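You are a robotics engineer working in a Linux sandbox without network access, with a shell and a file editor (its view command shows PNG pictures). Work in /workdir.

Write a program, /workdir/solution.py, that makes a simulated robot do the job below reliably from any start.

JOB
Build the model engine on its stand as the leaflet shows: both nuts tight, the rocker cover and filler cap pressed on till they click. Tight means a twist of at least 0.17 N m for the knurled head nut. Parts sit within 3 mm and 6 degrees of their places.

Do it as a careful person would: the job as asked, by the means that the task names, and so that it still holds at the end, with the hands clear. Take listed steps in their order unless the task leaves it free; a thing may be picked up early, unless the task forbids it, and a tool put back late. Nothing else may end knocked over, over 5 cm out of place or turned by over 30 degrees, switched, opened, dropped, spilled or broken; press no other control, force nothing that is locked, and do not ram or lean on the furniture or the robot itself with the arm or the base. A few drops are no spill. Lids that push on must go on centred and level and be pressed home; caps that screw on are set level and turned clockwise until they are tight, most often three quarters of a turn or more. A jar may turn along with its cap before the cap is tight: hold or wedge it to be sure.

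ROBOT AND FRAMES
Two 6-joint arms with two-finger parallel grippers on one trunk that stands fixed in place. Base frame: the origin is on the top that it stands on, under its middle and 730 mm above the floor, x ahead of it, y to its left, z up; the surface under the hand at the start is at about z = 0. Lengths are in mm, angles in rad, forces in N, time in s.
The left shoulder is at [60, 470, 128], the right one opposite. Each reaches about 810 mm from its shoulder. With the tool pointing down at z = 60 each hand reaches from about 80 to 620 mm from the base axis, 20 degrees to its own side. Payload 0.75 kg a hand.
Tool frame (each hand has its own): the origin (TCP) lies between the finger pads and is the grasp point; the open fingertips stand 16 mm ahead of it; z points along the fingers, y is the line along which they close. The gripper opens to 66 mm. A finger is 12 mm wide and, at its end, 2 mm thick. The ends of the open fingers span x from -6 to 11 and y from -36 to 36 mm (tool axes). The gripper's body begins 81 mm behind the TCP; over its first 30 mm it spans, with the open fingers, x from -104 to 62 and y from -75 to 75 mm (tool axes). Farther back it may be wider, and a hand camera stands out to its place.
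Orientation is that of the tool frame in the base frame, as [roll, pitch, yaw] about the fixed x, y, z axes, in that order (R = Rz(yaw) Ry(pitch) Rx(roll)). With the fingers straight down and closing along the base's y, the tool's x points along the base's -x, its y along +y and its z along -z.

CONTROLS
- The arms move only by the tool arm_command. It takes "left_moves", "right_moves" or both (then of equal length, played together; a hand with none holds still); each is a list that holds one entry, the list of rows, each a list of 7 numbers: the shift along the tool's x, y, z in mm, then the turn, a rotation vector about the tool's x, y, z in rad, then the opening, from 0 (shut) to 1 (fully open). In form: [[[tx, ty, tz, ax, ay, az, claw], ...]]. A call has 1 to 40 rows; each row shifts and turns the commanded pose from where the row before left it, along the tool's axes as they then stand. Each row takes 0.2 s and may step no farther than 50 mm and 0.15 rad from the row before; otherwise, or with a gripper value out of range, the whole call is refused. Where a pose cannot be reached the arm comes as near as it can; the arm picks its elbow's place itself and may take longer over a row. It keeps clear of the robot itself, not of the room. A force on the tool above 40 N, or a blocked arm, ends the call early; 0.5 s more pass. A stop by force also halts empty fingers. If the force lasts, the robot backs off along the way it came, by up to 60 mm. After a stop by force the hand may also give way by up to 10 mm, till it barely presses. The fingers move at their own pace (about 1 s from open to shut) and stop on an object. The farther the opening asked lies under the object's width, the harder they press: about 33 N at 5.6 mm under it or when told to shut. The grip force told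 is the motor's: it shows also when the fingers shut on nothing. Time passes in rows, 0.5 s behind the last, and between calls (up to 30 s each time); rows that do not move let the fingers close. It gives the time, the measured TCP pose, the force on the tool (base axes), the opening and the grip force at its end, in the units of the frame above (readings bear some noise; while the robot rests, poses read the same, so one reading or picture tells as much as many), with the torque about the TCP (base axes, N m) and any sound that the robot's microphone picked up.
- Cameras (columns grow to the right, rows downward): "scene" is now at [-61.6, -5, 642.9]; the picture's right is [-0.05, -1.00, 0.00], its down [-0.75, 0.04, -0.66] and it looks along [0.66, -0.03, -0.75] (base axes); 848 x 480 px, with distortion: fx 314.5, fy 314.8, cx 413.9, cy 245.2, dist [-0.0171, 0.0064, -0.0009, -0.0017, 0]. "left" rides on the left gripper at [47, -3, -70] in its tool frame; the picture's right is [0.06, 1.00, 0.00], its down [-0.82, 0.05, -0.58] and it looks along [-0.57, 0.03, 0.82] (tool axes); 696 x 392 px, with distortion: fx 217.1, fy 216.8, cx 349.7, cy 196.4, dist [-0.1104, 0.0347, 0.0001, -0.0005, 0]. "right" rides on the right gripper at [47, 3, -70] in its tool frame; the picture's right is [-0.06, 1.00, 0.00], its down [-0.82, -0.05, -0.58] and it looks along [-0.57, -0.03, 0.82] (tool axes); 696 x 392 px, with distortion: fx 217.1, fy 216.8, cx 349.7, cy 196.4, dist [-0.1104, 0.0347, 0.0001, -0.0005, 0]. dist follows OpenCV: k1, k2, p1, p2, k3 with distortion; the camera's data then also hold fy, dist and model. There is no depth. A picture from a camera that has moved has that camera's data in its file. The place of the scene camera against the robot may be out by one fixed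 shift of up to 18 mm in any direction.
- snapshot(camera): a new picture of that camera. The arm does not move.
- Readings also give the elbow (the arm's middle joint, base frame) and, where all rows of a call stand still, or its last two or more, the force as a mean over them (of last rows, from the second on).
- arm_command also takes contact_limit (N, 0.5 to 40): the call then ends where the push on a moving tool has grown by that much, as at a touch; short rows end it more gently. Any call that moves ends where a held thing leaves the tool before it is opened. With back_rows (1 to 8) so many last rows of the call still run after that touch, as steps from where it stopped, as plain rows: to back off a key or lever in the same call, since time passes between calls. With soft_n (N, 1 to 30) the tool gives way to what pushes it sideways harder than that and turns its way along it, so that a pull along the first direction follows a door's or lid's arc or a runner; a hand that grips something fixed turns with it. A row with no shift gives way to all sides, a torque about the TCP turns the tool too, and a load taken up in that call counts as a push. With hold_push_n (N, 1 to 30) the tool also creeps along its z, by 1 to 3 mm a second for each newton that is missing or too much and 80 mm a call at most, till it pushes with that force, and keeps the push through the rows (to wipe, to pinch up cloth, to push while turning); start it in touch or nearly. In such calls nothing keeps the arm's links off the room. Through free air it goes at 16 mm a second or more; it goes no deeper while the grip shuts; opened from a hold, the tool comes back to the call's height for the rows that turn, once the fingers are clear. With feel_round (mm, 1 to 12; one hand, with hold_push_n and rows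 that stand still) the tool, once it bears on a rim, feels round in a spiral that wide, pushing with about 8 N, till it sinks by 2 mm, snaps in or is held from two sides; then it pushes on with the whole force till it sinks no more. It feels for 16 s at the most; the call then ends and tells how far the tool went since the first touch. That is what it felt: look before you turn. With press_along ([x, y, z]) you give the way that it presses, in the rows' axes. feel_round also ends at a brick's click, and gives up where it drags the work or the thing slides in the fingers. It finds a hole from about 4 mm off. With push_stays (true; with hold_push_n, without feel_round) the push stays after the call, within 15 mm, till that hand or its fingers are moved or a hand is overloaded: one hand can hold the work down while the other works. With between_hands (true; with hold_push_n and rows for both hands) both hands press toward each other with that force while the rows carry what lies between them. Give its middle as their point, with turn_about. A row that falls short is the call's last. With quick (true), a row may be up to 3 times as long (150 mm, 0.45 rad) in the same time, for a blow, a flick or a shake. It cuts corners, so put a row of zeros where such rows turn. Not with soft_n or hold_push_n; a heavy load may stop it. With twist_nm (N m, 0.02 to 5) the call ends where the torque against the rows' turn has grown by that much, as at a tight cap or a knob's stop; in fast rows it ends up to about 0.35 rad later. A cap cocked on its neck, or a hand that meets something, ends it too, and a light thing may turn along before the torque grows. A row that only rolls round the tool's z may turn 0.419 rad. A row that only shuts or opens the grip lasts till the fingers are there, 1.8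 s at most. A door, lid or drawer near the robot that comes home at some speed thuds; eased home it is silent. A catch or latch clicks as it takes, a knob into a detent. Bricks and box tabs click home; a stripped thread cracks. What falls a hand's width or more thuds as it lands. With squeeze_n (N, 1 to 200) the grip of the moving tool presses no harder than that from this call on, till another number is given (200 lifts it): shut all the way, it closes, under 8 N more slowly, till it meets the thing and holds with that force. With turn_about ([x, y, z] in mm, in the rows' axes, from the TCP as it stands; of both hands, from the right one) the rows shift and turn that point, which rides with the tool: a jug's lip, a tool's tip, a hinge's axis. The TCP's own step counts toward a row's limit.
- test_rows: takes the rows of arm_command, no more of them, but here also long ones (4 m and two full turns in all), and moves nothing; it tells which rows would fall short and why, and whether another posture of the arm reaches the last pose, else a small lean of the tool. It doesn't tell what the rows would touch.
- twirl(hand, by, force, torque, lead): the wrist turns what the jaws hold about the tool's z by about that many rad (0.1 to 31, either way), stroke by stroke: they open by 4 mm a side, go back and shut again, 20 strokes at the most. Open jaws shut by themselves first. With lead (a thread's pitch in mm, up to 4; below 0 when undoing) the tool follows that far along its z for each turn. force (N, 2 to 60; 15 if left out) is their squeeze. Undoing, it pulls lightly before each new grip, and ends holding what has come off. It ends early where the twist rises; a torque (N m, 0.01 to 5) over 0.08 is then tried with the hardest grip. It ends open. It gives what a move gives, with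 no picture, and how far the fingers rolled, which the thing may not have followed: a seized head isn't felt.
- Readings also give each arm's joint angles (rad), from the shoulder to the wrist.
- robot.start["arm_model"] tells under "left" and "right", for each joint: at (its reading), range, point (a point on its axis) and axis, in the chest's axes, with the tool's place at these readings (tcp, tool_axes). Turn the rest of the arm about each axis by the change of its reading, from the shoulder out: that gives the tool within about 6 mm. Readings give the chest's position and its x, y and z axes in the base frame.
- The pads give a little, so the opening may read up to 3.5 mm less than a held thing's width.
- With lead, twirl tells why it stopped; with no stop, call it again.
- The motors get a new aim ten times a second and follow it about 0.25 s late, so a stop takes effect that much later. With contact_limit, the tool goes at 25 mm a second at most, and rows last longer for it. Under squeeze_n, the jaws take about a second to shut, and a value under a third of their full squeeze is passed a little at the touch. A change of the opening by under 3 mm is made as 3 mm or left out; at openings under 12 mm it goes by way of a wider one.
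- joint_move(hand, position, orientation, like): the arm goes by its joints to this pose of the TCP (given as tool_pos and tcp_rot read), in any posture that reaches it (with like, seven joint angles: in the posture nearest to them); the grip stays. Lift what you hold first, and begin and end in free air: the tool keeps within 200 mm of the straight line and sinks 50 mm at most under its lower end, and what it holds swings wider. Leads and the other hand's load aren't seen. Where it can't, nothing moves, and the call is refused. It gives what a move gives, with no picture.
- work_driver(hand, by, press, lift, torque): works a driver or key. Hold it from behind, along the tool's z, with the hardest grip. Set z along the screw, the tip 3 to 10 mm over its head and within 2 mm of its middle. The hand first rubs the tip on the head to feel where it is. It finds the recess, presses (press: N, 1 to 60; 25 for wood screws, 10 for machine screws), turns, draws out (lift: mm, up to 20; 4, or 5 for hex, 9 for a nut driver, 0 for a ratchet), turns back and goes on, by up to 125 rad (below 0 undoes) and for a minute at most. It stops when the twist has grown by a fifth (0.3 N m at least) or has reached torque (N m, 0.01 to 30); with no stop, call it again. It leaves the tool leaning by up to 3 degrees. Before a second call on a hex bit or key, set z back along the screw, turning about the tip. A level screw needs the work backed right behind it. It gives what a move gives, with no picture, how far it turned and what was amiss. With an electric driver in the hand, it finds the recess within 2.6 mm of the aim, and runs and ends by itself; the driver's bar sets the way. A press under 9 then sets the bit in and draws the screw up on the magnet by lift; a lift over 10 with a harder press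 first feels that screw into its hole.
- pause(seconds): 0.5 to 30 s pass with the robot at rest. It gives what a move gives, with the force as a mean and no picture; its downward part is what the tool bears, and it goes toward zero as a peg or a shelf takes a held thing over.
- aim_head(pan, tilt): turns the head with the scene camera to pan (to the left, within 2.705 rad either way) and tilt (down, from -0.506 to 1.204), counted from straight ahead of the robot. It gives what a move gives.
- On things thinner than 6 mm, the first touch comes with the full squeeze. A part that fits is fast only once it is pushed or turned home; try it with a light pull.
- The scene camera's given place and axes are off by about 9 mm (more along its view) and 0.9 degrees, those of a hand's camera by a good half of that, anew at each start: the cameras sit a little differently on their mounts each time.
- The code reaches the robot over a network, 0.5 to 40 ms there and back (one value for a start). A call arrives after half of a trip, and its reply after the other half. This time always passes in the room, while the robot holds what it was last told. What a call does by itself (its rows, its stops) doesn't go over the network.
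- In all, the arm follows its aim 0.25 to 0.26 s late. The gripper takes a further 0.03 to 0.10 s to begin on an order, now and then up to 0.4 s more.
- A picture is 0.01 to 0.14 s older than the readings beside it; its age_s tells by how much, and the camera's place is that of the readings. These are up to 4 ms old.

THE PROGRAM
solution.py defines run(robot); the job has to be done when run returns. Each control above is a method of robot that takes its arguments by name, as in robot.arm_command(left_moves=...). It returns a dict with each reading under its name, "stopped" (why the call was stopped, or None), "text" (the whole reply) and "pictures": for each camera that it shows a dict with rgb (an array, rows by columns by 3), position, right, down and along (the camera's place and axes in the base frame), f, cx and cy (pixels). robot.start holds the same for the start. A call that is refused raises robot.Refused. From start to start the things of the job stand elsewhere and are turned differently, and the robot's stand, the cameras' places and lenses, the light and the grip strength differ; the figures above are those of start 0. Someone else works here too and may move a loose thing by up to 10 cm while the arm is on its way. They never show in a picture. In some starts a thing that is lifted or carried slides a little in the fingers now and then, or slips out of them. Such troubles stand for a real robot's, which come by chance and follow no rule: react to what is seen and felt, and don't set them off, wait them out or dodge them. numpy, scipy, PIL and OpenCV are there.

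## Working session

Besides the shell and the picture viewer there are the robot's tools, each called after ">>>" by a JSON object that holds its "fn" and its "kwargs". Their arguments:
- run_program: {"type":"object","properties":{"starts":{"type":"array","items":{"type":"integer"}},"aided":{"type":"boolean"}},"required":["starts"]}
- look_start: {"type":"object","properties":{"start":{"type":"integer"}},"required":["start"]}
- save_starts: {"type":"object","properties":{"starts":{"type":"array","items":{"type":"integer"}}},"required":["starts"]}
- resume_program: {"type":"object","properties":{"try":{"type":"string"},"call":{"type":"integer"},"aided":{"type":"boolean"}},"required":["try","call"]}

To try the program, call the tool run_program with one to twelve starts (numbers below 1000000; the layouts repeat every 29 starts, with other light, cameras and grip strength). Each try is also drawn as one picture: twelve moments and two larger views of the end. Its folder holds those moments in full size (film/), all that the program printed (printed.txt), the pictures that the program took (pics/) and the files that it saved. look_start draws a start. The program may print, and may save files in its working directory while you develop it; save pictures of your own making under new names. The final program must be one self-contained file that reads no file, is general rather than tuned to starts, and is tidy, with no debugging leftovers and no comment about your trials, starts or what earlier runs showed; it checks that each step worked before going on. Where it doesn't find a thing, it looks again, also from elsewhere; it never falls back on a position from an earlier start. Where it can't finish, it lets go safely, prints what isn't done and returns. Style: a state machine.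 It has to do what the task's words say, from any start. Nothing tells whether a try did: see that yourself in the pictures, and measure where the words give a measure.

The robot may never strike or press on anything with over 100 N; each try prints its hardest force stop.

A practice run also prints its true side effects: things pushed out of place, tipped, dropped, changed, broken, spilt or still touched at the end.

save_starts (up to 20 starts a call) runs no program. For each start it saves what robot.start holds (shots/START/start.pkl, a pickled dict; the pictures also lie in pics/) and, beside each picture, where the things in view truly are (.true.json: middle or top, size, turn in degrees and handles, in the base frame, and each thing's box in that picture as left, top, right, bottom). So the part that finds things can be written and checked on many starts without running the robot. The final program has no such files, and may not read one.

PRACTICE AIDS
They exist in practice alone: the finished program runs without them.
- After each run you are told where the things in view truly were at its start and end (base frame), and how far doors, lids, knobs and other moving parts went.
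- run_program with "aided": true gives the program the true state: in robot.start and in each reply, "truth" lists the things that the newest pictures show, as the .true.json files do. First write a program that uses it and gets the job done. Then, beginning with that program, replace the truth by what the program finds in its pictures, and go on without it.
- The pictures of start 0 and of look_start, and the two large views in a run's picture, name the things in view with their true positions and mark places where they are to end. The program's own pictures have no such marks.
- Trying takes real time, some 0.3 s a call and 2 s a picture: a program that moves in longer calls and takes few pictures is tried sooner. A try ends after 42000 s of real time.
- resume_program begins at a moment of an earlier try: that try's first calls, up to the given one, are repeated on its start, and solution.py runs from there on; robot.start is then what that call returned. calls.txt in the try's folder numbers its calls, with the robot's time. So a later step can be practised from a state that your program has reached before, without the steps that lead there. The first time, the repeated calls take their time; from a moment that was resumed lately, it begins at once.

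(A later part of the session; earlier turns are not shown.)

```bash
cd /workdir && cat src/j_plan.py
```

```text
from i_finding import *
# ----------------------------------------------------------------------------
# Room for the hand, and ways through the air
# ----------------------------------------------------------------------------

PALM_POINTS = PALM.filling(14)
PARKED = {'left': pose((270, 380, 230), DOWN), 'right': pose((300, -400, 230), DOWN)}


@cache
def hand_points(width):
    return np.vstack([finger_points(width, -1, 3), finger_points(width, 1, 3), PALM_POINTS])


class Relief:
    """The height of everything on the table, in cells of 1 mm, widened by several margins."""

    CORNER, CELLS = np.array([-100.0, -700.0]), (850, 1400)
    MARGINS = (1, 3, 7, 14)
    CLUTTER, MAST = lattice((250, 400), (-700, 700), [150]), 40 * ring(12) + 700 * Z

    def __init__(self, world, without=None):
        board = [lattice(*np.outer(BOARD_HALF, (-1, 1)), [BOARD_TOP]), self.CLUTTER] + FIXTURES.pieces()
        pieces = [apply(world.board.world, corners) for corners in board] + ROBOT.pieces() + [self.MAST]
        pieces += [apply(part.world, corners) for part in {world.stand, world.leaflet, *world.present()} - {without}
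                   for corners in part.kind.shape.pieces()]
        heights = np.zeros(self.CELLS, np.int16)
        for corners in sorted(pieces, key=lambda corners: corners[:, 2].max()):
            hull = cv2.convexHull((corners[:, 1::-1] - self.CORNER[::-1]).round().astype(np.int32))
            cv2.fillConvexPoly(heights, hull, round(corners[:, 2].max()))
        self.maps = [cv2.dilate(heights, cv2.getStructuringElement(cv2.MORPH_ELLIPSE, (2 * m + 1,) * 2))
                     for m in self.MARGINS]

    def cells(self, points):
        cells = np.clip((points[..., :2] - self.CORNER + 0.5).astype(int), 0, np.array(self.CELLS) - 1)
        return cells[..., 0], cells[..., 1]

    def room(self, points, shyness=1.0):
        """The widest margin that the points keep; shyness is the share of it that they need below them too."""
        cells = self.cells(points)
        for margin, heights in zip(self.MARGINS[::-1], self.maps[::-1]):
            if (points[..., 2] - shyness * margin > heights[cells] - 0.6).all():
                return margin
        return 0

    def clearance(self, points):
        """How far points lie from the nearest thing that stands on the board or the table."""
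        return cv2.distanceTransform((self.maps[0] <= BOARD_TOP).astype(np.uint8), cv2.DIST_L2, 5)[self.cells(points)]


def awkwardness(arm, relief, tool, rise, points):
    """A cost for working at a pose and coming to it from above; infinite where that can't be done."""
    if tool[2, 2] > -0.6 or abs(tool[2, 1]) > 0.35:
        return np.inf
    strain = arm.strain(pose(rise * Z) @ tool)
    if strain > 1:
        return np.inf
    strain = max(strain, arm.strain(tool))
    room = relief.room(apply(tool, points) + 3 * Z, np.clip((TIP - points[:, 2] - 8) / 40, 0, 1))
    if strain > 1 or not room:
        return np.inf
    return 2 * strain ** 2 + 3 / room + 0.1 * abs(arm.tool.motors_for(tool)[5]) + 3 * abs(tool[2, 1])


def lifted(arm, tool, height=0):
    """The pose raised to a height, and drawn in towards the shoulder as far as it takes to reach it."""
    tool = pose(max(height - tool[2, 3], 0) * Z) @ tool
    wrist = apply(tool, -arm.linkage.links[2] * Z) - arm.linkage.shoulder
    beyond = length(wrist[:2]) - np.sqrt(max((arm.WRIST_REACH - 0.5) ** 2 - wrist[2] ** 2, 0))
    return pose(-max(beyond, 0) * unit(wrist * (1, 1, 0))) @ tool


def air_way(arm, relief, goal, points):
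    """Motor angles that go up as far as needed, across and down to the goal."""
    here, best = arm.tool.world, None
    lowest = min(here[2, 3], goal[2, 3], 300)
    if length((goal - here)[:2, 3]) > 40:
        lowest = max(lowest, 80 - (points @ here[2, :3]).min())
    for height in np.arange(lowest, 330, 25):
        up, over = lifted(arm, here, height), lifted(arm, goal, height)
        shares = np.linspace(0, 1, 6)
        rise = [arm.tool.motors_for(blend(here, up, s)) for s in shares]
        fall = [arm.tool.motors_for(blend(over, goal, s)) for s in shares]
        way = np.vstack([rise[:-1], np.linspace(rise[-1], fall[0], 50), fall[1:]])
        tools = np.array([arm.tool.world_at(q) for q in way])
        rooms = [relief.room(apply(tool, points)) for tool in tools[5:-5]]
        cost = np.mean(1 / (np.array(rooms) + 0.01)) + height / 5000
        if best is None or cost < best[0]:
            best = cost, way, tools
        if min(rooms) == relief.MARGINS[-1]:
            break
    _, way, tools = best
    steps = np.array([twist_of(inverse(a) @ b) for a, b in zip(tools, tools[1:])])
    rows = np.r_[0, np.cumsum(np.maximum(length(steps[:, :3]) / 40, length(steps[:, 3:]) / 0.13) + 1e-6)]
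    ticks = np.arange(int(rows[-1]) + 3)
    ticks = np.cumsum(np.minimum(np.minimum(ticks + 1, ticks[::-1] + 0.4), 2.4))
    return np.array([np.interp(ticks / ticks[-1] * rows[-1], rows, q) for q in way.T]).T


def fly(world, arm, goal):
    """Takes a hand, with what it holds, through the air to a pose."""
    held = next((part for part in world.present() if part.parent is arm.tool), None)
    points = hand_points(round(max(arm.width, arm.opening)))
    if held:
        points = np.vstack([points, apply(held.local, held.kind.shape.filling(10))])
    arm.follow(air_way(arm, Relief(world, held), goal, points), 1)


def park(world, but=None):
    for arm in world.arms:
        if arm is not but and length((arm.tool.world - PARKED[arm.side])[:3, 3]) > 45:
            fly(world, arm, PARKED[arm.side])


def viewpoint(world, place, lowest=85, unlike=(), subject=None):
    """An arm and a pose from which its camera sees a place from close by, and not from where it was seen before."""
    options, relief = [], Relief(world)
    screens = [(part.kind.shape, inverse(part.world)) for part in world.present()
               if part is not subject and length(part.middle - place) < 160]
    around = place + 12 * ring(6)
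    for arm in world.arms:
        for turn, lean, height in lattice((0, -50, 50, -100, 100, -140, 140), (0, 20, 35), lowest + np.r_[0, 30, 80]):
            axes = rot(bearing(place - arm.linkage.shoulder) * Z) @ rot(-lean * DEG * Y) @ rot(turn * DEG * Z) @ DOWN
            tool = lifted(arm, pose(place + height * Z - axes @ (-0.15 * height, 0, height) * (1, 1, 0), axes))
            eye = (tool @ arm.camera.local)[:3, 3]
            cost = awkwardness(arm, relief, tool, 0, hand_points(WIDEST) + 15 * Z) + length(eye - place) / 50
            cost += lean / 60 + length((tool - arm.tool.world)[:3, 3]) / 700 + abs(turn) / 300
            cost += sum(3 * shape.hides(apply(into, around), apply(into, eye), 0).mean() for shape, into in screens)
            cost += sum(5 * max(0.7 - length(unit(eye - place) - unit(old - place)), 0) for old in unlike)
            options.append((cost, arm, tool))
    cost, arm, tool = min(options, key=lambda option: option[0])
    return (arm, tool) if cost < np.inf else (None, None)


def visit(world, place, *focus, **how):
    """Looks at a place with a hand's camera; gives nothing where none can get there."""
    arm, tool = viewpoint(world, place, **how)
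    if arm:
        park(world, arm)
        arm.opening = WIDEST
        fly(world, arm, tool)
        return world.look(arm, *focus)


# ----------------------------------------------------------------------------
# Planning how to take a part and where to put it
# ----------------------------------------------------------------------------


@dataclass(eq=False)
class Grasp:
    tool: np.ndarray    # the tool's pose in the part's frame
    cost: float


def grasps_of(kind, leans):
    """The hand leans about the line of closing; beyond 30 degrees it takes a part by the very tips."""
    grasps = []
    for lean in np.multiply(leans, DEG):
        depth = (kind.pinch - kind.lowest - 5 * abs(np.sin(lean))) / np.cos(lean) if abs(lean) < 31 * DEG else 5.0
        tool = pose(kind.pinch * Z, DOWN @ rot(lean * Y)) @ pose((-2.5, 0, depth - TIP))
        grasps.append(Grasp(tool, 3 * abs(lean)))
    return grasps


def opening_for(kind):
    return min(kind.width + (10 if kind.name == 'head' else 14), WIDEST)


@dataclass
class Move:
    """A part's way from one pose to another in one grip."""
    cost: float = np.inf
    arm: Arm = None
    grasp: Grasp = None
    start: np.ndarray = None
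    goal: np.ndarray = None
    mounts: bool = False


def cheapest(moves):
    return min(moves, key=lambda move: move.cost, default=Move())


class Planner:
    def __init__(self, world, part, seat):
        self.world, self.part, self.kind, self.seat = world, part, part.kind, seat
        self.relief = Relief(world, part)
        self.grasps = grasps_of(part.kind, (0, 10, -10, 20, -20, 30, -30) + (40, -40) * (part.kind.ways == 2))

    def easiest(self, arm, grasp, choices, opening, rise):
        """Of some poses of the part, each with a cost of its own, the easiest in a grasp."""
        best = np.inf, None
        for cost, place in choices:
            if cost + 0.25 < best[0]:
                cost += awkwardness(arm, self.relief, place @ grasp.tool, rise, hand_points(opening))
                best = (cost, place) if cost < best[0] else best
        return best

    def takings(self, start, grasps):
        """The ways to pick the part up from a pose."""
        if self.kind.ways == ROUND and abs(start[2, 2]) < 0.99:
            start = start @ spin(bearing(start[2]))
        choices = [(0, start @ turn) for turn in self.kind.alike]
        for arm, grasp in product(self.world.arms, grasps):
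            cost, place = self.easiest(arm, grasp, choices, opening_for(self.kind), 40)
            if cost < np.inf:
                yield Move(cost, arm, grasp, place)

    @cached_property
    def mountings(self):
        kind = self.kind
        choices = [(0, self.seat @ pose(kind.rest * Z) @ turn) for turn in kind.alike]
        return {(arm, grasp): self.easiest(arm, grasp, choices, kind.width + 7, kind.depth - kind.rest + 13)
                for arm, grasp in product(self.world.arms, self.grasps)}

    def direct(self, start):
        moves = []
        for move in self.takings(start, self.grasps):
            cost, goal = self.mountings[move.arm, move.grasp]
            moves.append(replace(move, cost=move.cost + cost + move.grasp.cost, goal=goal, mounts=True))
        return cheapest(moves)

    def free_places(self):
        places = apply(self.world.board.world, BOARD_GRID)
        to_edge = (BOARD_HALF - np.abs(BOARD_GRID[:, :2])).min(1)
        room, chosen = np.minimum(self.relief.clearance(places), to_edge + 10) - self.kind.size, []
        while len(chosen) < 8 and room.max() > 28:
            chosen.append(places[room.argmax()])
            room[length(places - chosen[-1]) < 75] = 0
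        return chosen

    def resting(self, place, tilt):
        """The part's poses at a place, with a tilt, for all headings."""
        axes = rot(tilt * Y)
        tilted = pose(-(self.kind.shape.corners @ axes.T)[:, 2].min() * Z - axes[0, 2] * self.kind.pinch * X, axes)
        return [pose(place) @ spin(heading * DEG) @ tilted for heading in range(0, 360, 15)]

    def set_down(self, takings, choices):
        choices, best = sorted(choices, key=lambda choice: choice[0]), Move()
        for move in takings:
            if move.cost < best.cost:
                cost, goal = self.easiest(move.arm, move.grasp, choices, opening_for(self.kind), 40)
                if goal is not None:
                    cost += sum(4 * (1 + (end @ move.grasp.tool)[2, 2]) for end in (move.start, goal))
                    best = cheapest([best, replace(move, cost=move.cost + cost, goal=goal)])
        return best

    def detour(self):
        """A move that stands the part up where it can be mounted from, or else lays it where it can be stood up."""
        kind, places = self.kind, self.free_places()
        round_grasps = grasps_of(kind, np.arange(-180, 180, 7.5))
        takings = list(self.takings(self.part.world, round_grasps if kind.ways == ROUND else self.grasps))
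        foot = length(kind.shape.corners[kind.shape.corners[:, 2] < 1, :2]).min()
        slack = min(0.35 * np.arctan2(foot, kind.height / 2), 15 * DEG)
        upright = []
        for place in places:
            onward = self.direct(pose(place) @ spin(bearing(self.seat[:3, 0]))).cost
            for share in (0, 0.5, -0.5, 1, -1) if kind.ways == ROUND else [0]:
                upright += [(onward + 1.5 * abs(share) + length(place - self.part.middle) / 600, goal)
                            for goal in self.resting(place, share * slack)]
        move = self.set_down(takings, upright)
        if move.cost < 9 or kind.ways != ROUND:
            return move
        halfway = grasps_of(kind, (45, -45))
        lying = [(2 * cheapest(self.takings(goal, halfway)).cost, goal) for place in places
                 for goal in self.resting(place, 90 * DEG)]
        laid = self.set_down(takings, lying + [(cost, goal @ spin(np.pi)) for cost, goal in lying])
        return cheapest([move, replace(laid, cost=laid.cost + 6)])

    def next_move(self):
        if tilt_of(self.part.world) < 7 * DEG:
            move = self.direct(self.part.world)
            if move.cost < 6 or self.kind.name in ('gasket', 'radiator'):
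                return move
            return cheapest([move, self.detour()])
        return self.detour()


FINGERTIP = np.array([2.5, WIDEST / 2 + 2, TIP])


def piston_push(world, seat):
    """An arm, its axes and the fingertip with which it can go down a bore."""
    relief, options = Relief(world), []
    for arm, side, lean, heading in product(world.arms, (-1, 1), (0, 12, -12), range(0, 360, 15)):
        tip, axes = FINGERTIP * (1, side, 1), seat[:3, :3] @ rot(heading * DEG * Z) @ DOWN @ rot(lean * DEG * Y)
        tool = pose(apply(seat, 31 * Z) - axes @ tip, axes)
        travel = twist_of(inverse(arm.tool.world) @ tool)
        cost = awkwardness(arm, relief, tool, 30, hand_points(WIDEST)) + abs(lean) / 10
        options.append((cost + length(travel[:3]) / 400 + length(travel[3:]) / 8, arm, axes, tip))
    cost, arm, axes, tip = min(options, key=lambda option: option[0])
    return arm if cost < np.inf else None, axes, tip


def over_nut(seat, roll):
    """The tool's pose for turning a nut."""
    return seat @ pose((7 + TIP) * Z) @ spin(roll) @ pose(NIL, DOWN)


def turning_strain(arm, seat):
    outward = bearing(seat[:3, 3] - arm.linkage.shoulder) - bearing(seat[:3, 0])
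    return arm.strain(pose(10 * Z) @ over_nut(seat, outward))


def stand_move(world):
    """A small shift of the stand, where the large parts and the nuts could not be reached on it otherwise."""
    stand, needs = world.stand, []
    for part in world.present():
        if part.kind.host == 'stand' and part.kind.ways != ROUND:
            planner = Planner(world, part, None)
            over = pose(part.kind.seats[0]) @ pose((part.kind.depth + 15) * Z)
            needs.append([(move.arm, over @ turn @ move.grasp.tool) for turn in part.kind.alike
                          for move in planner.takings(part.world, planner.grasps)])

    def strain(place):
        strains = [min(arm.strain(place @ tool) for arm, tool in need) for need in needs if need]
        return max(strains + [min(turning_strain(arm, place @ pose((x, 0, HEAD_TOP))) for arm in world.arms)
                              for x in STUDS])

    now = strain(stand.world)
    if now < 0.8:
        return Move()
    planner, choices, bulk = Planner(world, stand, None), [], STAND.shape.filling(10)
    feet = STAND.shape.corners[:8] * 0.9
    for shift, turn in product(np.vstack([r * ring(16) for r in (20, 30, 42, 60, 80)]), (0, 12, -12, 22, -22)):
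        goal = pose(stand.world[:3, 3] + shift, rot(turn * DEG * Z) @ stand.world[:3, :3])
        room = min(planner.relief.room(apply(blend(stand.world, goal, share), bulk) + 6 * Z, 0) for share in (0.5, 1))
        if room >= 7 and (after := strain(goal)) < min(now - 0.1, 0.9):
            over_edge = (world.floor_at(apply(goal, feet)) != world.floor_at(apply(stand.world, feet))).any()
            choices.append((4 * after ** 2 + length(shift) / 40 + abs(turn) / 25 + 7 / room + 3 * over_edge
                            + 4 * (length(shift) > 45), goal))
    planner.relief = Relief(world)
    takings = list(planner.takings(stand.world, planner.grasps))
    planner.relief = Relief(world, stand)
    return planner.set_down(takings, choices)
```

```bash
cd /workdir && cat src/l_handling.py src/m_job.py
```

```text
from k_scout import *
# ----------------------------------------------------------------------------
# Handling one part
# ----------------------------------------------------------------------------

SLID = spread(3, 6)
TIGHT = 0.32  # N m as read: what is asked for, a margin, and the wrist's own friction


class Setback(Exception):
    """A step did not work out."""


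class Handling:
    OFFSETS, MOST_TRIES = lattice(*[np.arange(-4, 4.1, 0.25)] * 2, [0]), 10

    def __init__(self, world, part, move, seat):
        self.world, self.part, self.kind, self.move, self.arm = world, part, part.kind, move, move.arm
        self.host, self.spot = world.named(part.kind.host or 'stand'), pose(seat)
        self.pinch = np.eye(4)

    @property
    def seat(self):
        return self.host.world @ self.spot

    def jolted(self):
        """The stand is light, and any touch may have moved it."""
        self.world.stand.loosen(spread((0.7, 0.7, 0.05), (0.05, 0.05, 0.4)))

    def rise(self, by):
        here = self.arm.tool.world
        self.arm.go(lifted(self.arm, here, here[2, 3] + by), 12, 1)

    def grip_pose(self):
        tool = self.kind.most_like(self.part.world, self.move.start) @ self.move.grasp.tool
        tips = apply(tool, np.vstack([hand_points(self.kind.width), hand_points(opening_for(self.kind))]))
        return pose(max((self.world.floor_at(tips) + 1.5 - tips[:, 2]).max(), 0) * Z) @ tool

    def reach(self):
        """Brings the open hand over the part, and tells whether it still lies there."""
        arm, part = self.arm, self.part
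        park(self.world, arm)
        arm.opening, planned = opening_for(self.kind), self.grip_pose()
        clear = max(self.kind.height - self.kind.lowest, 18)
        fly(self.world, arm, lifted(arm, pose((clear + 35) * Z) @ planned))
        leeway = spread(4, 3) if self.kind.ways == ROUND else SHIFTED
        seen = self.world.look(arm, (part, leeway)).shows(part)
        if length((self.grip_pose() - planned)[:3, 3]) > 15:
            return False
        arm.go(lifted(arm, pose((clear + (8 if seen else 20)) * Z) @ self.grip_pose()), still=1)
        part.found = self.world.look(arm, (part, leeway)).shows(part)
        return part.found and length((self.grip_pose() - planned)[:3, 3]) < 15

    def take(self):
        arm, part, kind = self.arm, self.part, self.kind
        arm.go(pose(8 * Z) @ self.grip_pose(), 10, 1)
        self.world.look(arm, (part, spread(2, 1)))
        goal = self.grip_pose()
        arm.go(goal, 4)
        for _ in range(3):
            miss = (arm.tool.world - goal)[:3, 3]
            if length(miss[:2]) < 1.8 and abs(miss[2]) < 2:
                break
            arm.come_down(goal)
        ideal = inverse(goal) @ part.world
        arm.jaws(0, kind.squeeze)
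        if not -4.5 < arm.width - kind.width < 2.5:
            arm.jaws(opening_for(kind))
            self.rise(40)
            part.found = False
            raise Setback(f'the fingers did not close on the {kind.name}')
        part.hand_to(arm.tool)
        self.pinch, arm.heard = inverse(part.local) @ pose(12 * Z), ''
        part.loosen(spread((0.7, 1.5, 0.5), (1, 1, 1.5)), self.pinch)
        part.pin(arm.tool, ideal, spread((50, 0.2, 50), (1, 90, 0.4)), self.pinch)
        self.world.look(arm, (part, spread(2, 4)))
        if kind is not STAND:
            self.rise(35)
            self.watch()

    def watch(self, *others):
        """Sees whether the part is still in the hand, and how it sits there."""
        if self.arm.width < self.kind.width - 7:
            raise Setback(f'the {self.kind.name} slipped out of the fingers')
        self.part.loosen(spread((0.2, 0.03, 0.2), (0.1, 0.5, 0.05)), self.pinch)
        return self.world.look(self.arm, (self.part, SLID), *others)

    def sink(self, point, height, target, most=0, stride=12):
        """Takes a point of the tool down till a height has fallen to a target, and pushes harder where held back."""
        arm, down, force = self.arm, -self.seat[:3, 2], 0
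        while height() > target and force <= most and not self.clicked:
            before = height()
            step = np.clip(before - target + 2, 3, min(stride, 6) if force else stride)
            arm.push(pose(step * down) @ arm.tool.world, force * down, point)
            print(f'      sink {step:.1f} F{force} -> {height():.1f}', self.miss()[0], arm.force)  # DEBUG
            if before - height() < 0.35 * step:
                force += 5
        return height()

    def lower(self, target, most=0, stride=12):
        return self.sink(self.part.local[:3, 3], self.height, target, most, stride)

    @property
    def clicked(self):
        return self.kind.clicks and 'snap' in self.arm.heard

    def release(self, parent, opening):
        self.part.hand_to(parent)
        self.arm.jaws(opening)

    def set_down(self):
        arm, part, move = self.arm, self.part, self.move
        goal = self.kind.most_like(move.goal, move.goal @ move.grasp.tool @ part.local)
        fly(self.world, arm, lifted(arm, pose(22 * Z) @ goal @ inverse(part.local)))
        self.watch()
        arm.go(pose(5 * Z) @ goal @ inverse(part.local), 6)
        self.sink(NIL, lambda: part.world[2, 3] - goal[2, 3], -1, stride=4)
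        self.release(GROUND, opening_for(self.kind))
        lying = tilt_of(goal) > 45 * DEG
        settled = pose(NIL, rot(swing(part.world[:3, 2], unit(part.world[:3, 2] * (1, 1, 0)) if lying else Z))) @ part.world
        settled[:3, 3] = *part.world[:2, 3], goal[2, 3] if lying else BOARD_TOP
        part.put(GROUND, settled, spread(2, 4) if lying else spread((3, 3, 0.5), (0.4, 0.4, 2)))
        self.rise(45)
        part.found = self.world.look(arm, (part, spread(4, 2))).shows(part)

    def drag(self):
        """Slides the stand along the board, as it is too heavy to lift."""
        arm, stand, force = self.arm, self.part, 3
        for _ in range(10):
            goal = self.move.goal @ inverse(stand.local)
            way = (goal - arm.tool.world)[:3, 3] * (1, 1, 0)
            if length(way) < 6 or force > 15:
                break
            arm.push(blend(arm.tool.world, goal, min(20 / length(way), 1)), force * unit(way), TIP * Z)
            print(f'      drag F{force}', way, (goal - arm.tool.world)[:3, 3], arm.force)  # DEBUG
            force += 3 * (length((goal - arm.tool.world)[:2, 3]) > length(way) - 4)
        self.release(GROUND, WIDEST)
        stand.loosen(spread((4, 4, 1), (0.7, 0.7, 2)))
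        self.rise(60)
        stand.found = self.world.look(arm, (stand, SHIFTED)).shows(stand)

    def height(self):
        return (inverse(self.seat) @ self.part.world)[2, 3]

    def over_seat(self, height):
        """The tool's pose that holds the part at a height over its seat."""
        planned = self.move.goal @ self.move.grasp.tool @ self.part.local
        return self.kind.most_like(self.seat, planned) @ pose(height * Z) @ inverse(self.part.local)

    def miss(self):
        """How far the part's underside is off to the side of its seat, and by how much it is turned."""
        ideal = self.kind.most_like(self.seat, self.part.world) @ pose(self.height() * Z)
        return (self.part.world - ideal)[:3, 3], rotvec(self.part.world[:3, :3] @ ideal[:3, :3].T)[2]

    def watch_seat(self):
        return self.watch((self.world.stand, NUDGED), (self.host, None))

    def carry(self):
        """Brings the part over its seat, and finds that with the hand's camera."""
        arm, world, depth = self.arm, self.world, self.kind.depth
        fly(world, arm, lifted(arm, self.over_seat(depth + 30)))
        if not any(map(self.watch_seat().shows, (world.stand, self.host))):
            if not any(world.look(eye, (world.stand, SHIFTED)).shows(world.stand) for eye in (None, arm)):
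                raise Setback('the stand is not where it was')
            fly(world, arm, lifted(arm, self.over_seat(depth + 30)))
            self.watch_seat()
        if self.kind.size > 60:
            for side in (-55, 55):
                arm.go(lifted(arm, pose(side * self.seat[:3, 1]) @ self.over_seat(depth + 22)), still=1)
                self.watch_seat()
            arm.go(lifted(arm, self.over_seat(depth + 22)))
        arm.go(self.over_seat(depth + 12), 10, 1)
        self.watch_seat()
        if self.kind.size > 60:
            world.look(None, (self.part, None))

    def align(self, offset):
        """Holds the part just over its seat, so far off to the side."""
        for attempt in range(6):
            self.arm.come_down(pose(offset) @ self.over_seat(self.kind.depth + 4))
            self.watch_seat()
            aside, twist = self.miss()
            print('   align', offset, aside, round(twist / DEG, 1), round(self.height() - self.kind.depth, 1))  # DEBUG
            if length(aside - offset) + 0.7 * self.kind.size * abs(twist) < 0.8 + 0.15 * attempt:
                break

    def slide_in(self, force):
        """Lets the part down onto its seat and presses it home, and tells whether it went all the way."""
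        kind = self.kind
        if self.lower(kind.depth - 4, force) > kind.depth - 4 and not kind.clicks:
            return False
        if kind.rest:
            self.lower(kind.rest + 1.5, kind.force + 5)
        elif length(self.miss()[0]) < 5 and (kind.clicks or self.lower(-3, 5) > 1.5):
            self.lower(-3, 25, 5)
        self.jolted()
        self.watch_seat()
        return self.clicked if kind.clicks else self.height() < kind.rest + 4 and length(self.miss()[0]) < 4.5

    def insert(self):
        """Tries the likeliest place for the seat that it has not yet tried, till the part goes in."""
        chance = (1 + (length(self.OFFSETS) / 1.2) ** 2) ** -2
        for attempt in range(self.MOST_TRIES):
            self.align(self.OFFSETS[chance.argmax()])
            chance *= 1 - 0.85 * np.exp(-(length(self.OFFSETS - self.miss()[0]) / 1.1) ** 2)
            if self.slide_in(min(5 + 5 * attempt, self.kind.force)):
                self.release(self.host, self.kind.width + 8)
                resting = self.kind.most_like(self.spot, self.part.local)
                self.part.put(self.host, resting, spread((0.4, 0.4, 0.2 + self.kind.rest / 3), 0.4))
                return
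            self.jolted()
            self.rise(self.kind.depth + 10 - self.height())
            self.watch_seat()
        raise Setback(f'the {self.kind.name} would not go onto its seat')

    def push_piston(self):
        """Pushes the piston down its bore with one fingertip, and tells whether it is down."""
        world, crown = self.world, self.kind.height
        self.rise(45)
        arm, axes, tip = piston_push(world, self.seat)
        if not arm:
            raise Setback('no finger can reach into the bore')
        self.arm, arm.opening = arm, WIDEST

        def over(height):
            return pose(apply(self.seat, (crown + height) * Z) - axes @ tip, axes)

        park(world, arm)
        fly(world, arm, lifted(arm, over(self.kind.rest + 30)))
        world.look(arm, (world.stand, NUDGED), (self.host, None))
        for _ in range(4):
            arm.come_down(goal := over(self.kind.rest + 4))
            if length((arm.tool.world - goal)[:2, 3]) < 1.3:
                break
        self.jolted()
        return self.sink(tip, lambda: apply(inverse(self.seat) @ arm.tool.world, tip)[2] - crown, 0.5, 20) < 3.5

    def take_nut(self, roll, squeeze):
        """Turns the open hand back, centres it on the nut and closes it."""
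        arm = self.arm
        if arm.roll(roll):
            raise Stopped(arm.reply['stopped'])
        self.jolted()
        self.world.look(arm, (self.world.stand, NUDGED), (self.part, None))
        for _ in range(4):
            goal = over_nut(self.seat, bearing((inverse(self.seat) @ arm.tool.world)[:3, 0]) + np.pi)
            miss = (arm.tool.world - goal)[:3, 3]
            if length(miss[:2]) < 1.1 and -2 < miss[2] < 1.5:
                break
            arm.come_down(goal)
        arm.jaws(0, squeeze)
        if arm.width < self.kind.width - 6:
            raise Setback('the fingers did not close on the nut')

    def stroke(self):
        """Runs the nut down by most of a turn in a light grip, and tells whether it met resistance."""
        self.take_nut(-2.7, 8)
        stopped = self.arm.roll(2.7, twist_nm=0.07)
        print('   stroke', self.arm.motors[5], self.arm.moment, self.arm.width, (inverse(self.seat) @ self.arm.tool.world)[:3, 3])  # DEBUG
        self.arm.jaws(self.kind.width + 8)
        return bool(stopped)

    def tighten(self):
        """Turns the nut in small steps in the hardest grip, and tells whether it got tight."""
        arm, twists = self.arm, [0.0]
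        self.take_nut(-2.0, 200)
        arm.push(arm.tool.world, -5 * self.seat[:3, 2], TIP * Z)
        while arm.aim[5] < 1.0 and np.mean(twists[-2:]) < TIGHT and twists[-1] > max(twists) - 0.15:
            if arm.roll(arm.aim[5] + np.clip(1.2 * (TIGHT - twists[-1]), 0.05, 0.3)):
                break
            twists.append(arm.moment[2])
        print('   tighten', twists)  # DEBUG
        arm.roll(arm.aim[5] - 0.15)
        arm.jaws(self.kind.width + 8)
        return max(twists) >= TIGHT - 0.03
from l_handling import *
# ----------------------------------------------------------------------------
# The job, as a state machine: each state does one thing and names the next
# ----------------------------------------------------------------------------


class Job:
    MOST_SETBACKS, MOST_MOVES, MOST_PLACES, MOST_STROKES = 5, 10, 45, 16

    def __init__(self, robot):
        self.robot, self.world = robot, World(robot)
        self.scout = Scout(self.world)
        self.steps = [(kind, seat) for kind in KINDS for seat in kind.seats]
        self.handling, self.trouble = None, ''
        self.setbacks = self.moves = self.strokes = 0

    def run(self, state):
        while state:
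            try:
                state = state()
            except (Setback, Stopped, self.robot.Refused) as trouble:
                print('Setback:', trouble)
                self.trouble, self.setbacks = str(trouble), self.setbacks + 1
                if state == self.finish:
                    break
                state = self.recover if self.setbacks <= self.MOST_SETBACKS else self.finish
        if self.steps:
            print(f'Stopped because {self.trouble}. Not done:', ', '.join(kind.name for kind, _ in self.steps))
        else:
            print('The engine is built.')

    def give_up(self, trouble):
        self.trouble = trouble
        return self.finish

    def survey(self):
        for arm in self.world.arms:
            arm.take_aim(arm.linkage.angles(PARKED[arm.side]))
        for pan in (0.0, 0.25, -0.25):
            self.scout.survey(pan)
            if self.world.stand.found and self.world.named('radiator').found:
                break
        return self.calibrate if self.world.stand.found else self.give_up('the stand was not found')

    def calibrate(self):
        for arm in self.world.arms:
            if not arm.calibrated:
                park(self.world, arm)
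                if self.scout.calibrate(arm) < 4:
                    raise Setback(f'the {arm.side} camera did not see the parts')
                arm.calibrated = True
        return self.search

    def search(self):
        if self.scout.missing(large=True):
            park(self.world)
            self.scout.survey(0.15 * (self.setbacks % 3 - 1))
        if not self.world.stand.found:
            raise Setback('the stand was not found')
        self.scout.begin_search()
        for _ in range(self.MOST_PLACES):
            if self.scout.missing():
                self.scout.inspect(self.scout.next_place())
        if not self.loose_parts():
            raise Setback(f'no {self.steps[0][0].name} was found')
        return self.choose

    def loose_parts(self):
        return [part for part in self.world.present() if part.kind is self.steps[0][0] and not part.mounted]

    def choose(self):
        if not self.steps:
            return self.finish
        world, (kind, seat) = self.world, self.steps[0]
        if not self.loose_parts() or not world.stand.found:
            return self.search
        self.moves += 1
        if self.moves > self.MOST_MOVES:
            return self.give_up(f'the {kind.name} could not be brought to its place')
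        part, move = world.stand, stand_move(world) if kind is KINDS[0] and self.moves < 4 else Move()
        if not move.arm:
            place = world.named(kind.host).world @ pose(seat)
            for part in sorted(self.loose_parts(), key=lambda part: (round(tilt_of(part.world)), part.middle[0])):
                move = Planner(world, part, place).next_move()
                if move.arm:
                    break
            else:
                return self.give_up(f'the {kind.name} is out of reach')
        self.handling = Handling(world, part, move, seat)
        return self.pick

    def pick(self):
        handling = self.handling
        if not handling.reach():
            return self.choose if handling.part.found else self.search
        handling.take()
        if handling.kind is STAND:
            return self.drag
        return self.insert if handling.move.mounts else self.set_down

    def drag(self):
        self.handling.drag()
        return self.choose

    def set_down(self):
        self.handling.set_down()
        return self.choose if self.handling.part.found else self.search

    def insert(self):
        self.handling.carry()
        self.handling.insert()
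        self.handling.part.mounted, self.strokes = True, 0
        return self.fasten()

    def fasten(self):
        return {'piston': self.push, 'nut': self.screw}.get(self.handling.kind.name, self.check)

    def push(self):
        if not self.handling.push_piston():
            raise Setback('the piston stuck in its bore')
        return self.check

    def screw(self):
        self.strokes += 1
        if self.strokes > self.MOST_STROKES:
            return self.give_up('the nut did not get tight')
        return self.tighten if self.handling.stroke() or self.strokes >= 8 else self.screw

    def tighten(self):
        return self.check if self.handling.tighten() else self.screw

    def check(self):
        """Sees from above that the part sits in its place."""
        world, handling, part = self.world, self.handling, self.handling.part
        handling.rise(45)
        handling.jolted()
        focus = (world.stand, NUDGED), (part, None)
        view = world.look(handling.arm, *focus)
        if not view.shows(part):
            top = apply(part.world, part.kind.height * Z)
            view = visit(world, top, *focus, lowest=60, unlike=[view.camera.world[:3, 3]], subject=part)
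        print('   seated', view and view.shows(part), twist_of(inverse(handling.spot) @ part.local)[:5] * (1, 1, 1, 57, 57))  # DEBUG
        self.steps.pop(0)
        self.handling, self.setbacks, self.moves = None, 0, 0
        return self.choose

    def recover(self):
        """Frees the hands after a setback, and takes the job up again where it stands."""
        if not all(arm.calibrated for arm in self.world.arms):
            return self.calibrate if self.world.stand.found else self.survey
        handling = self.handling
        if handling is None:
            return self.search
        arm, part = handling.arm, handling.part
        arm.read(self.robot.pause(seconds=1.0))
        if part.held and part.kind is not STAND and arm.width > part.kind.width - 7:
            handling.rise(15)
            return self.insert if handling.move.mounts else self.set_down
        if part.held:
            part.hand_to(GROUND)
            part.found = False
        arm.jaws(part.kind.width + 8)
        if part.mounted:
            return self.fasten()
        handling.rise(30)
        return self.choose if part.found else self.search

    def finish(self):
        """Puts down what is still in a hand, and takes the hands clear."""
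        handling = self.handling
        if handling and handling.part.held and handling.kind is STAND:
            handling.release(GROUND, WIDEST)
        elif handling and handling.part.held:
            handling.move = replace(handling.move, goal=handling.move.start)
            handling.set_down()
        if self.world.board.found:
            park(self.world)


def run(robot):
    job = Job(robot)
    job.run(job.survey)
```

```bash
cd /workdir && cat dev/harness.py dev/x_job.py dev/lg.sh dev/calls.py dev/ov.py dev/sub.py dev/t_plan.py dev/runs.py; sed -n 1,40p dev/mech.py
```

```text
import sys,pickle,time,os,traceback,glob
import numpy as np
sys.path[:0]=['/workdir/src']
import h_world as hw
np.set_printoptions(suppress=True,linewidth=220,precision=1)
class Rec:
    def __init__(s,robot,n=0):
        s._r=robot;s.Refused=robot.Refused;s.n=n;s.calls=[];s.views=[];s.truth=robot.start.get('truth') or [];s.start={k:v for k,v in robot.start.items() if k!='truth'};s.clock=robot.start.get('clock',0);s.t0=time.time()
    def __getattr__(s,name):
        if name.startswith('_'): raise AttributeError(name)
        def f(**k):
            s.n+=1;t0=time.time()
            try: r=dict(getattr(s._r,name)(**k))
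            except s.Refused as e: print(f'  [{s.n}] REFUSED',name,e);raise
            t=r.pop('truth',None)
            if t and name=='snapshot': s.truth=t
            s.clock=r.get('clock',s.clock);s.calls.append((s.n,name,k,{a:b for a,b in r.items() if a!='pictures'},t,time.time()-t0))
            extra={a:b for a,b in r.items() if not a.startswith(('left','right','chest','head','clock','text','pictures','stopped','stops so','taken'))}
            if r.get('stopped') or extra: print(f'  [{s.n}] {name}',r.get('stopped'),extra)
            return r
        return f
    def __reduce__(s): return (current,())
REC=[None]
def current(): return REC[0]
_vi=hw.View.__init__
def vi(self,world,camera,data):
    _vi(self,world,camera,data);r=REC[0]
    if r is not None:
        flush();r.last=(r.n,'scene' if camera is world.scene else [a.side for a in world.arms if a.camera is camera][0],self)
def flush():
    r=REC[0];l=r.__dict__.pop('last',None)
    if l: r.views.append((l[0],l[1],[(p.name,f.outline.pixels.astype('f4'),getattr(f,'hits',None),f.share,f.surprise,f.relative,getattr(f,'good',None)) for p,f in l[2].fits.items() if f.count>=14],l[2].camera.world))
hw.View.__init__=vi
def fits(v): return ' '.join(f'{p.name[-6:]}:{f.count},{f.share:.2f},{f.surprise:.1f}'+('' if getattr(f,'good',1) else '!') for p,f in v.fits.items() if f.count>=14)
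def checkpoint(obj): os.makedirs('ck',exist_ok=True);pickle.dump(obj,open(f'ck/{REC[0].n}.pkl','wb'))
def main(robot,body,resume=None):
    sys.stdout=open('log.txt','w',buffering=1);r=REC[0]=Rec(robot,resume[1] if resume else 0)
    try: body(r,pickle.load(open(f'/workdir/runs/{resume[0]}/ck/{resume[1]}.pkl','rb')) if resume else None)
    except Exception: traceback.print_exc(file=sys.stdout);print('CRASH',file=sys.__stdout__)
    flush();pickle.dump((r.calls,r.views),open('rec.pkl','wb'));print('END',r.n,r.clock,round(time.time()-r.t0),round(time.process_time()))
from harness import *
from m_job import *
import harness,m_job
from mech import tname,tpose
def truth(p):
    r=REC[0];c=p.middle;ts=[t for t in r.truth if tname(t['name'])==p.name]
    me=f"me {apply(p.world,(-8*(p.name=='stand'),3.5*(p.name=='head'),p.kind.height/2))} z{p.world[2,3]:.1f} y{bearing(p.world[:3,0])/DEG:.1f} T{tilt_of(p.world)/DEG:.1f}"
    if not ts: return me
    t=min(ts,key=lambda t:length(t['centre']-c));return me+f" | true {t['centre']} {t['foot_top_z']} y{t['yaw']} T{t['tilt']}"
_look=World.look
def look(s,arm,*focus):
    v=_look(s,arm,*focus);print(f'  [{REC[0].n}] look {arm.side[0] if arm else "s"}',fits(v));return v
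World.look=look
_adopt=Scout.adopt
def adopt(s,v,b):
    p=_adopt(s,v,b);print(f'  ADOPT {p.name} {b.merit:.2f}',p.found,truth(p));return p
Scout.adopt=adopt
_insp=Scout.inspect
def inspect(s,place): print('  inspect',place);return _insp(s,place)
Scout.inspect=inspect
STOP=[None]
def wrapped(name):
    f=getattr(Job,name)
    def g(s):
        r=REC[0];h=s.handling
        if r.calls and r.calls[-1][1] in('snapshot','arm_command','pause'): checkpoint((s,name))
        print(f'== [{r.n}] t={r.clock:.0f} real={time.time()-r.t0:.0f} {name.upper()}',s.steps[0][0].name if s.steps else '',truth(h.part) if h else '')
        if name=='pick': m=h.move;print(f'   move {h.part.name} {m.arm.side} cost {m.cost:.1f} mounts {m.mounts} lean {[round(180-tilt_of(e@m.grasp.tool)/DEG) for e in (m.start,m.goal)]} goal {m.goal[:3,3]} T{tilt_of(m.goal)/DEG:.0f}')
        if STOP[0] and STOP[0](s,name): print('STOPPED BY TEST');return None
        return f(s)
    g.__name__=name;setattr(Job,name,g)
for n in 'survey calibrate search choose pick drag set_down insert push screw tighten check recover finish review'.split():
    if hasattr(Job,n): wrapped(n)
def body(robot,obj):
    job,name=obj or (Job(robot),'survey')
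    job.run(getattr(job,name))
    print('LEFT',[k.name for k,_ in job.steps],job.trouble,file=sys.__stdout__)
#!/bin/bash
# lg.sh RUN FROMCALL [TOCALL] [v]: log lines between calls (without look lines unless v)
awk -v a=$2 -v b=${3:-99999} -v v=$4 'match($0,/\[[0-9]+\]/){n=substr($0,RSTART+1,RLENGTH-2)+0} n>=a&&n<=b&&(v!=""||$0!~/\] look/)' /workdir/runs/$1/log.txt | sed 's/\.0,/,/g; s/\.0\]/]/g; s/  */ /g' | cut -c1-175
# usage: calls.py RUN a-b [truthname ...]
import sys;sys.path[:0]=['/workdir/dev','/workdir/src']
from runs import *
np.set_printoptions(suppress=True,linewidth=220,precision=1)
R=Run(sys.argv[1]);a,b=map(int,sys.argv[2].split('-'));side='left';pos=np.zeros(3)
for n,name,k,r,t,dt in R.calls:
    if 'left_moves' in k or k.get('hand')=='left': side='left'
    if 'right_moves' in k or k.get('hand')=='right': side='right'
    if side+'_tool_pos' in r: pos=np.array(r[side+'_tool_pos'])
    if not a<=n<=b: continue
    if name=='snapshot':
        o=[]
        for w in sys.argv[3:]:
            ts=[x for x in t or [] if w in x['name']]
            if ts: x=min(ts,key=lambda x:np.linalg.norm(x['centre']-pos));o.append(f"{w}{x['centre']}{x['foot_top_z']}y{x['yaw']}T{x['tilt']}".replace('.0',''))
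        print(n,'snap',k['camera'][0],*o)
    else:
        rows=np.array(k.get(side+'_moves',[[[0]*7]])[0]);print(n,name[:5],side[0],len(rows),f'{np.linalg.norm(rows[:,:3].sum(0)):.0f}mm',pos,'F',np.array(r[side+'_wrist_force']),'Mz',r[side+'_moment'][2],'w',r[side+'_width'],r.get('heard') or '',(r['stopped'] or '')[:50])
# usage: ov.py run [-z zoom] [-c cols] [-p partname] [-n] calls...
import sys,pickle,glob,cv2,numpy as np,argparse
sys.path.insert(0,'/workdir/dev')
from plot import grid
ap=argparse.ArgumentParser();ap.add_argument('run');ap.add_argument('calls',nargs='+');ap.add_argument('-z',type=float,default=1);ap.add_argument('-c',type=int,default=2);ap.add_argument('-p');ap.add_argument('-n',action='store_true');ap.add_argument('-s',type=int,default=400);a=ap.parse_args()
from runs import Run;R=Run(a.run);V={v[0]:v for v in R.views};ims=[];ns=[]
for c in a.calls: ns+=[n for n in V if int(c.split('-')[0])<=n<=int(c.split('-')[-1])]
for n in ns:
    _,cam,fs=V[n][:3];im=cv2.imread(R.files[n]);im=(255*(im/255.)**.75).astype(np.uint8);z=a.z;o=np.zeros(2);size=(int(696*z),int(392*z))
    if cam=='scene': o=np.array([76,44.])
    if a.p:
        f=[f for f in fs if a.p in f[0]];size=(a.s,a.s);o=((f[0][1].min(0)+f[0][1].max(0))/2 if f else np.array([348,150]))-a.s/2/z
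    im=cv2.warpAffine(im,np.array([[z,0,-o[0]*z],[0,z,-o[1]*z]],float),size,flags=cv2.INTER_CUBIC if z>1 else cv2.INTER_AREA)
    for f in ([] if a.n else fs):
        for p,h in zip((f[1]-o)*z,f[2] if f[2] is not None else np.ones(len(f[1]))): cv2.circle(im,(int(p[0]*16),int(p[1]*16)),12 if z<=1 else 18,((0,255,0) if f[6] is not False else (0,255,255)) if h>.5 else (255,0,255),-1,cv2.LINE_AA,4)
    if cam!='scene': im=cv2.rotate(im,cv2.ROTATE_180)
    cv2.putText(im,str(n),(4,16),0,.6,(0,255,255),2);ims.append(im)
grid(ims,min(a.c,len(ims)))
import re
def path(p): return '/workdir/src/'+p+'.py' if '/' not in p else p
def sub(p,a,b,n=1):
    p=path(p);s=open(p).read();assert a in s,(p,a);open(p,'w').write(s.replace(a,b) if n==0 else s.replace(a,b,n))
def redef(p,name,new,nth=0):
    """replace a def/class (by name) with new text ('' deletes)"""
    p=path(p);L=open(p).read().split('\n');i=[i for i,l in enumerate(L) if re.match(rf'\s*(def|class) {name}\b',l)][nth];ind=len(L[i])-len(L[i].lstrip());j=i+1
    while j<len(L) and (not L[j].strip() or len(L[j])-len(L[j].lstrip())>ind): j+=1
    if new:
        while not L[j-1].strip(): j-=1
    L[i:j]=new.strip('\n').split('\n') if new else [];open(p,'w').write('\n'.join(L).rstrip('\n')+'\n')
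from col import *
from m_job import *
import json
def true_world(s):
    st=pickle.load(open(f'shots/{s}/start.pkl','rb'));T={}
    class F: start=st
    for c in('scene','left','right'):
        try: T.update({(t['name'],tuple(t['centre'])):t for t in json.load(open(f'shots/{s}/pics/000_{c}.true.json'))['things']})
        except FileNotFoundError: pass
    w=World(F)
    for a in w.arms: a.stands_at(PARKED[a.side])
    g=tpose([t for t in T.values() if tname(t['name'])=='gasket'][0]);w.board.local=pose(g[:3,3]*(1,1,0),g[:3,:3])@spin(90*DEG)@pose((-30,-212,0));w.leaflet.put(w.board,pose((178,0,0)),spread(1,1))
    for t in T.values():
        k=tname(t['name'])
        if not k: continue
        p=next(p for p in [w.stand]+w.parts if p.name==k and not p.found);P=tpose(t)
        if t['tilt']>3:
            out,_=w.edge_near(np.array(t['centre']));A=rot(t['tilt']*DEG*cross(Z,out))@rot(t['yaw']*DEG*Z);P=pose(t['centre'],A)@pose(-p.kind.height/2*Z)
        p.put(GROUND,P,spread(1,1));p.found=True
    return w
if __name__=='__main__':
  for r in sys.argv[1:]:
    w=true_world(r);t0=time.time();m=stand_move(w);o=[]
    if m.arm: o.append(f'STAND {time.time()-t0:.0f}s {m.arm.side} {m.cost:.1f} {(m.goal-m.start)[:2,3]} {twist_of(inverse(m.start)@m.goal)[5]/DEG:.0f}');w.stand.local=m.goal
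    for k in KINDS:
        for seat in k.seats:
            ps=sorted([p for p in w.parts if p.kind is k and p.found and not p.mounted],key=lambda part: (round(tilt_of(part.world)), part.middle[0]))
            p=(ps or [p for p in w.parts if p.kind is k and not p.mounted])[0];S=w.named(k.host).world@pose(seat);d=[]
            for i in range(4*bool(ps)):
                T0=tilt_of(p.world)/DEG;m=Planner(w,p,S).next_move()
                if not m.arm: d.append('NO');break
                if not m.mounts or m.cost>2.9 or i: d.append(f'T{T0:.0f}'*int(T0>3)+f'{m.arm.side[0]}{m.cost:.1f}/'+','.join(str(round(180-tilt_of(e@m.grasp.tool)/DEG)) for e in (m.start,m.goal)[m.mounts:]))
                if m.mounts: break
                p.local=m.goal if tilt_of(m.goal)>.7 else pose((*m.goal[:2,3],9))@spin(bearing(m.goal[:3,0]))
            if d: o.append(k.name[-5:]+':'+'>'.join(d))
            p.put(w.named(k.host),pose(seat),spread(1,1));p.mounted=p.found=True
            if k.name=='piston':
                a,ax,tip=piston_push(w,S)
                if not a or ax[2,2]>-.99: o.append('push'+('12' if a else 'NO'))
    print(r,*o,flush=True)
import glob,pickle,json,cv2,numpy as np,os
def rundir(r): return f'/workdir/runs/{r}' if os.path.isdir(f'/workdir/runs/{r}') else sorted(glob.glob(f'/workdir/runs/{r}*'))[-1]
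class Run:
    def __init__(s,r):
        s.d=rundir(r);s.calls,s.views=pickle.load(open(s.d+'/rec.pkl','rb'));s.by={c[0]:c for c in s.calls}
        fs=sorted(glob.glob(s.d+'/pics/*.png'),key=lambda f:int(os.path.basename(f).split('_')[0]));sn=[c[0] for c in s.calls if c[1]=='snapshot'];s.files=dict(zip(sn,fs[len(fs)-len(sn):]))
    def pic(s,n):
        d=json.load(open(s.files[n][:-3]+'json'));d['rgb']=cv2.imread(s.files[n])[...,::-1].copy();return d
from harness import *
from j_plan import *
import harness
KIND={k.name:k for k in KINDS}
PARK={'left':pose((270,380,230),DOWN),'right':pose((300,-400,230),DOWN)}
MOVED=spread((25,25,1),(1,1,8))
def tname(n):
    for k in KINDS[::-1]+[STAND]:
        if (k.name in n and not(k.name=='head' and ('gasket' in n or 'nut' in n))): return k.name
def tpose(t):
    k=tname(t['name']);c=t['centre'];T=pose([c[0],c[1],t['foot_top_z'][0]],rot(t['yaw']*DEG*Z))
    return T@pose(8*X) if k=='stand' else T@pose(-3.5*Y) if k=='head' else T
class Mech:
    def __init__(s,robot):
        s.robot=robot;s.w=w=World(robot);s.i=0
        for a in w.arms: a.take_aim(a.linkage.angles(PARK[a.side]))
        robot.aim_head(pan=0,tilt=1.0);d=robot.snapshot(camera='scene')['pictures']['scene'];w.scene.put(GROUND,camera_pose(d),spread((7,7,11),.7))
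        for t in robot.truth:
            k=tname(t['name'])
            if not k: continue
            p=next(p for p in [w.stand]+w.parts if p.name==k and not p.found);p.put(GROUND,tpose(t),spread((2,2,.4),(.2,.2,1.5)));p.found=True
        g=w.named('gasket').world;w.board.put(GROUND,pose(g[:3,3]*(1,1,0),g[:3,:3])@spin(90*DEG)@pose((-30,-212,0)),spread((3,3,.1),(.01,.01,1)))
        v=View(w,w.scene,d)
        for p in [w.stand,w.named('block'),w.named('head'),w.named('gasket'),w.named('rocker cover'),w.board]: v.track(p)
        print(fits(v))
        for a,near in zip(w.arms,('block','head')):
            for p,yaw,lean,h in((w.named(near),-70,0,150),(w.named(near),60,0,130),(w.stand,100,25,190),(w.stand,0,20,190),(w.stand,-100,25,190)):
                d=(p.world[:3,3]-a.linkage.shoulder)*(1,1,0);R=rot(bearing(d)*Z)@rot(-lean*DEG*Y)@rot(yaw*DEG*Z)@DOWN
                T=lifted(a,pose(p.world[:3,3]*(1,1,0)+h*Z-unit(d)*h*np.tan(lean*DEG)*.7,R),0)
                s.fly(a,T);v=s.look(a,(p,MOVED),tag='cal')
                if not yaw: w.check_mount(a,robot.snapshot(camera=a.side)['pictures'][a.side])
            print(a.tool.errors[:2]/DEG,a.camera.local[:3,3]);s.fly(a,PARK[a.side])
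    def look(s,arm,*focus,tag=''):
        w=s.w;v=w.view(arm)
        for p,lee in focus: v.track(p,lee)
        for p in w.present():
            if p not in v.fits and p.kind.ways<3 and not isinstance(p.parent,TrueTool) and (arm is None or length((inverse(arm.camera.world)@p.world)[:3,3])<300): v.track(p,None,.5)
        print(f'  [{s.robot.n}] {tag} look',fits(v));return v
    def truth(s,p):
        c=apply(p.world,Z*p.kind.height/2);ts=[t for t in s.robot.truth if tname(t['name'])==p.name]
```

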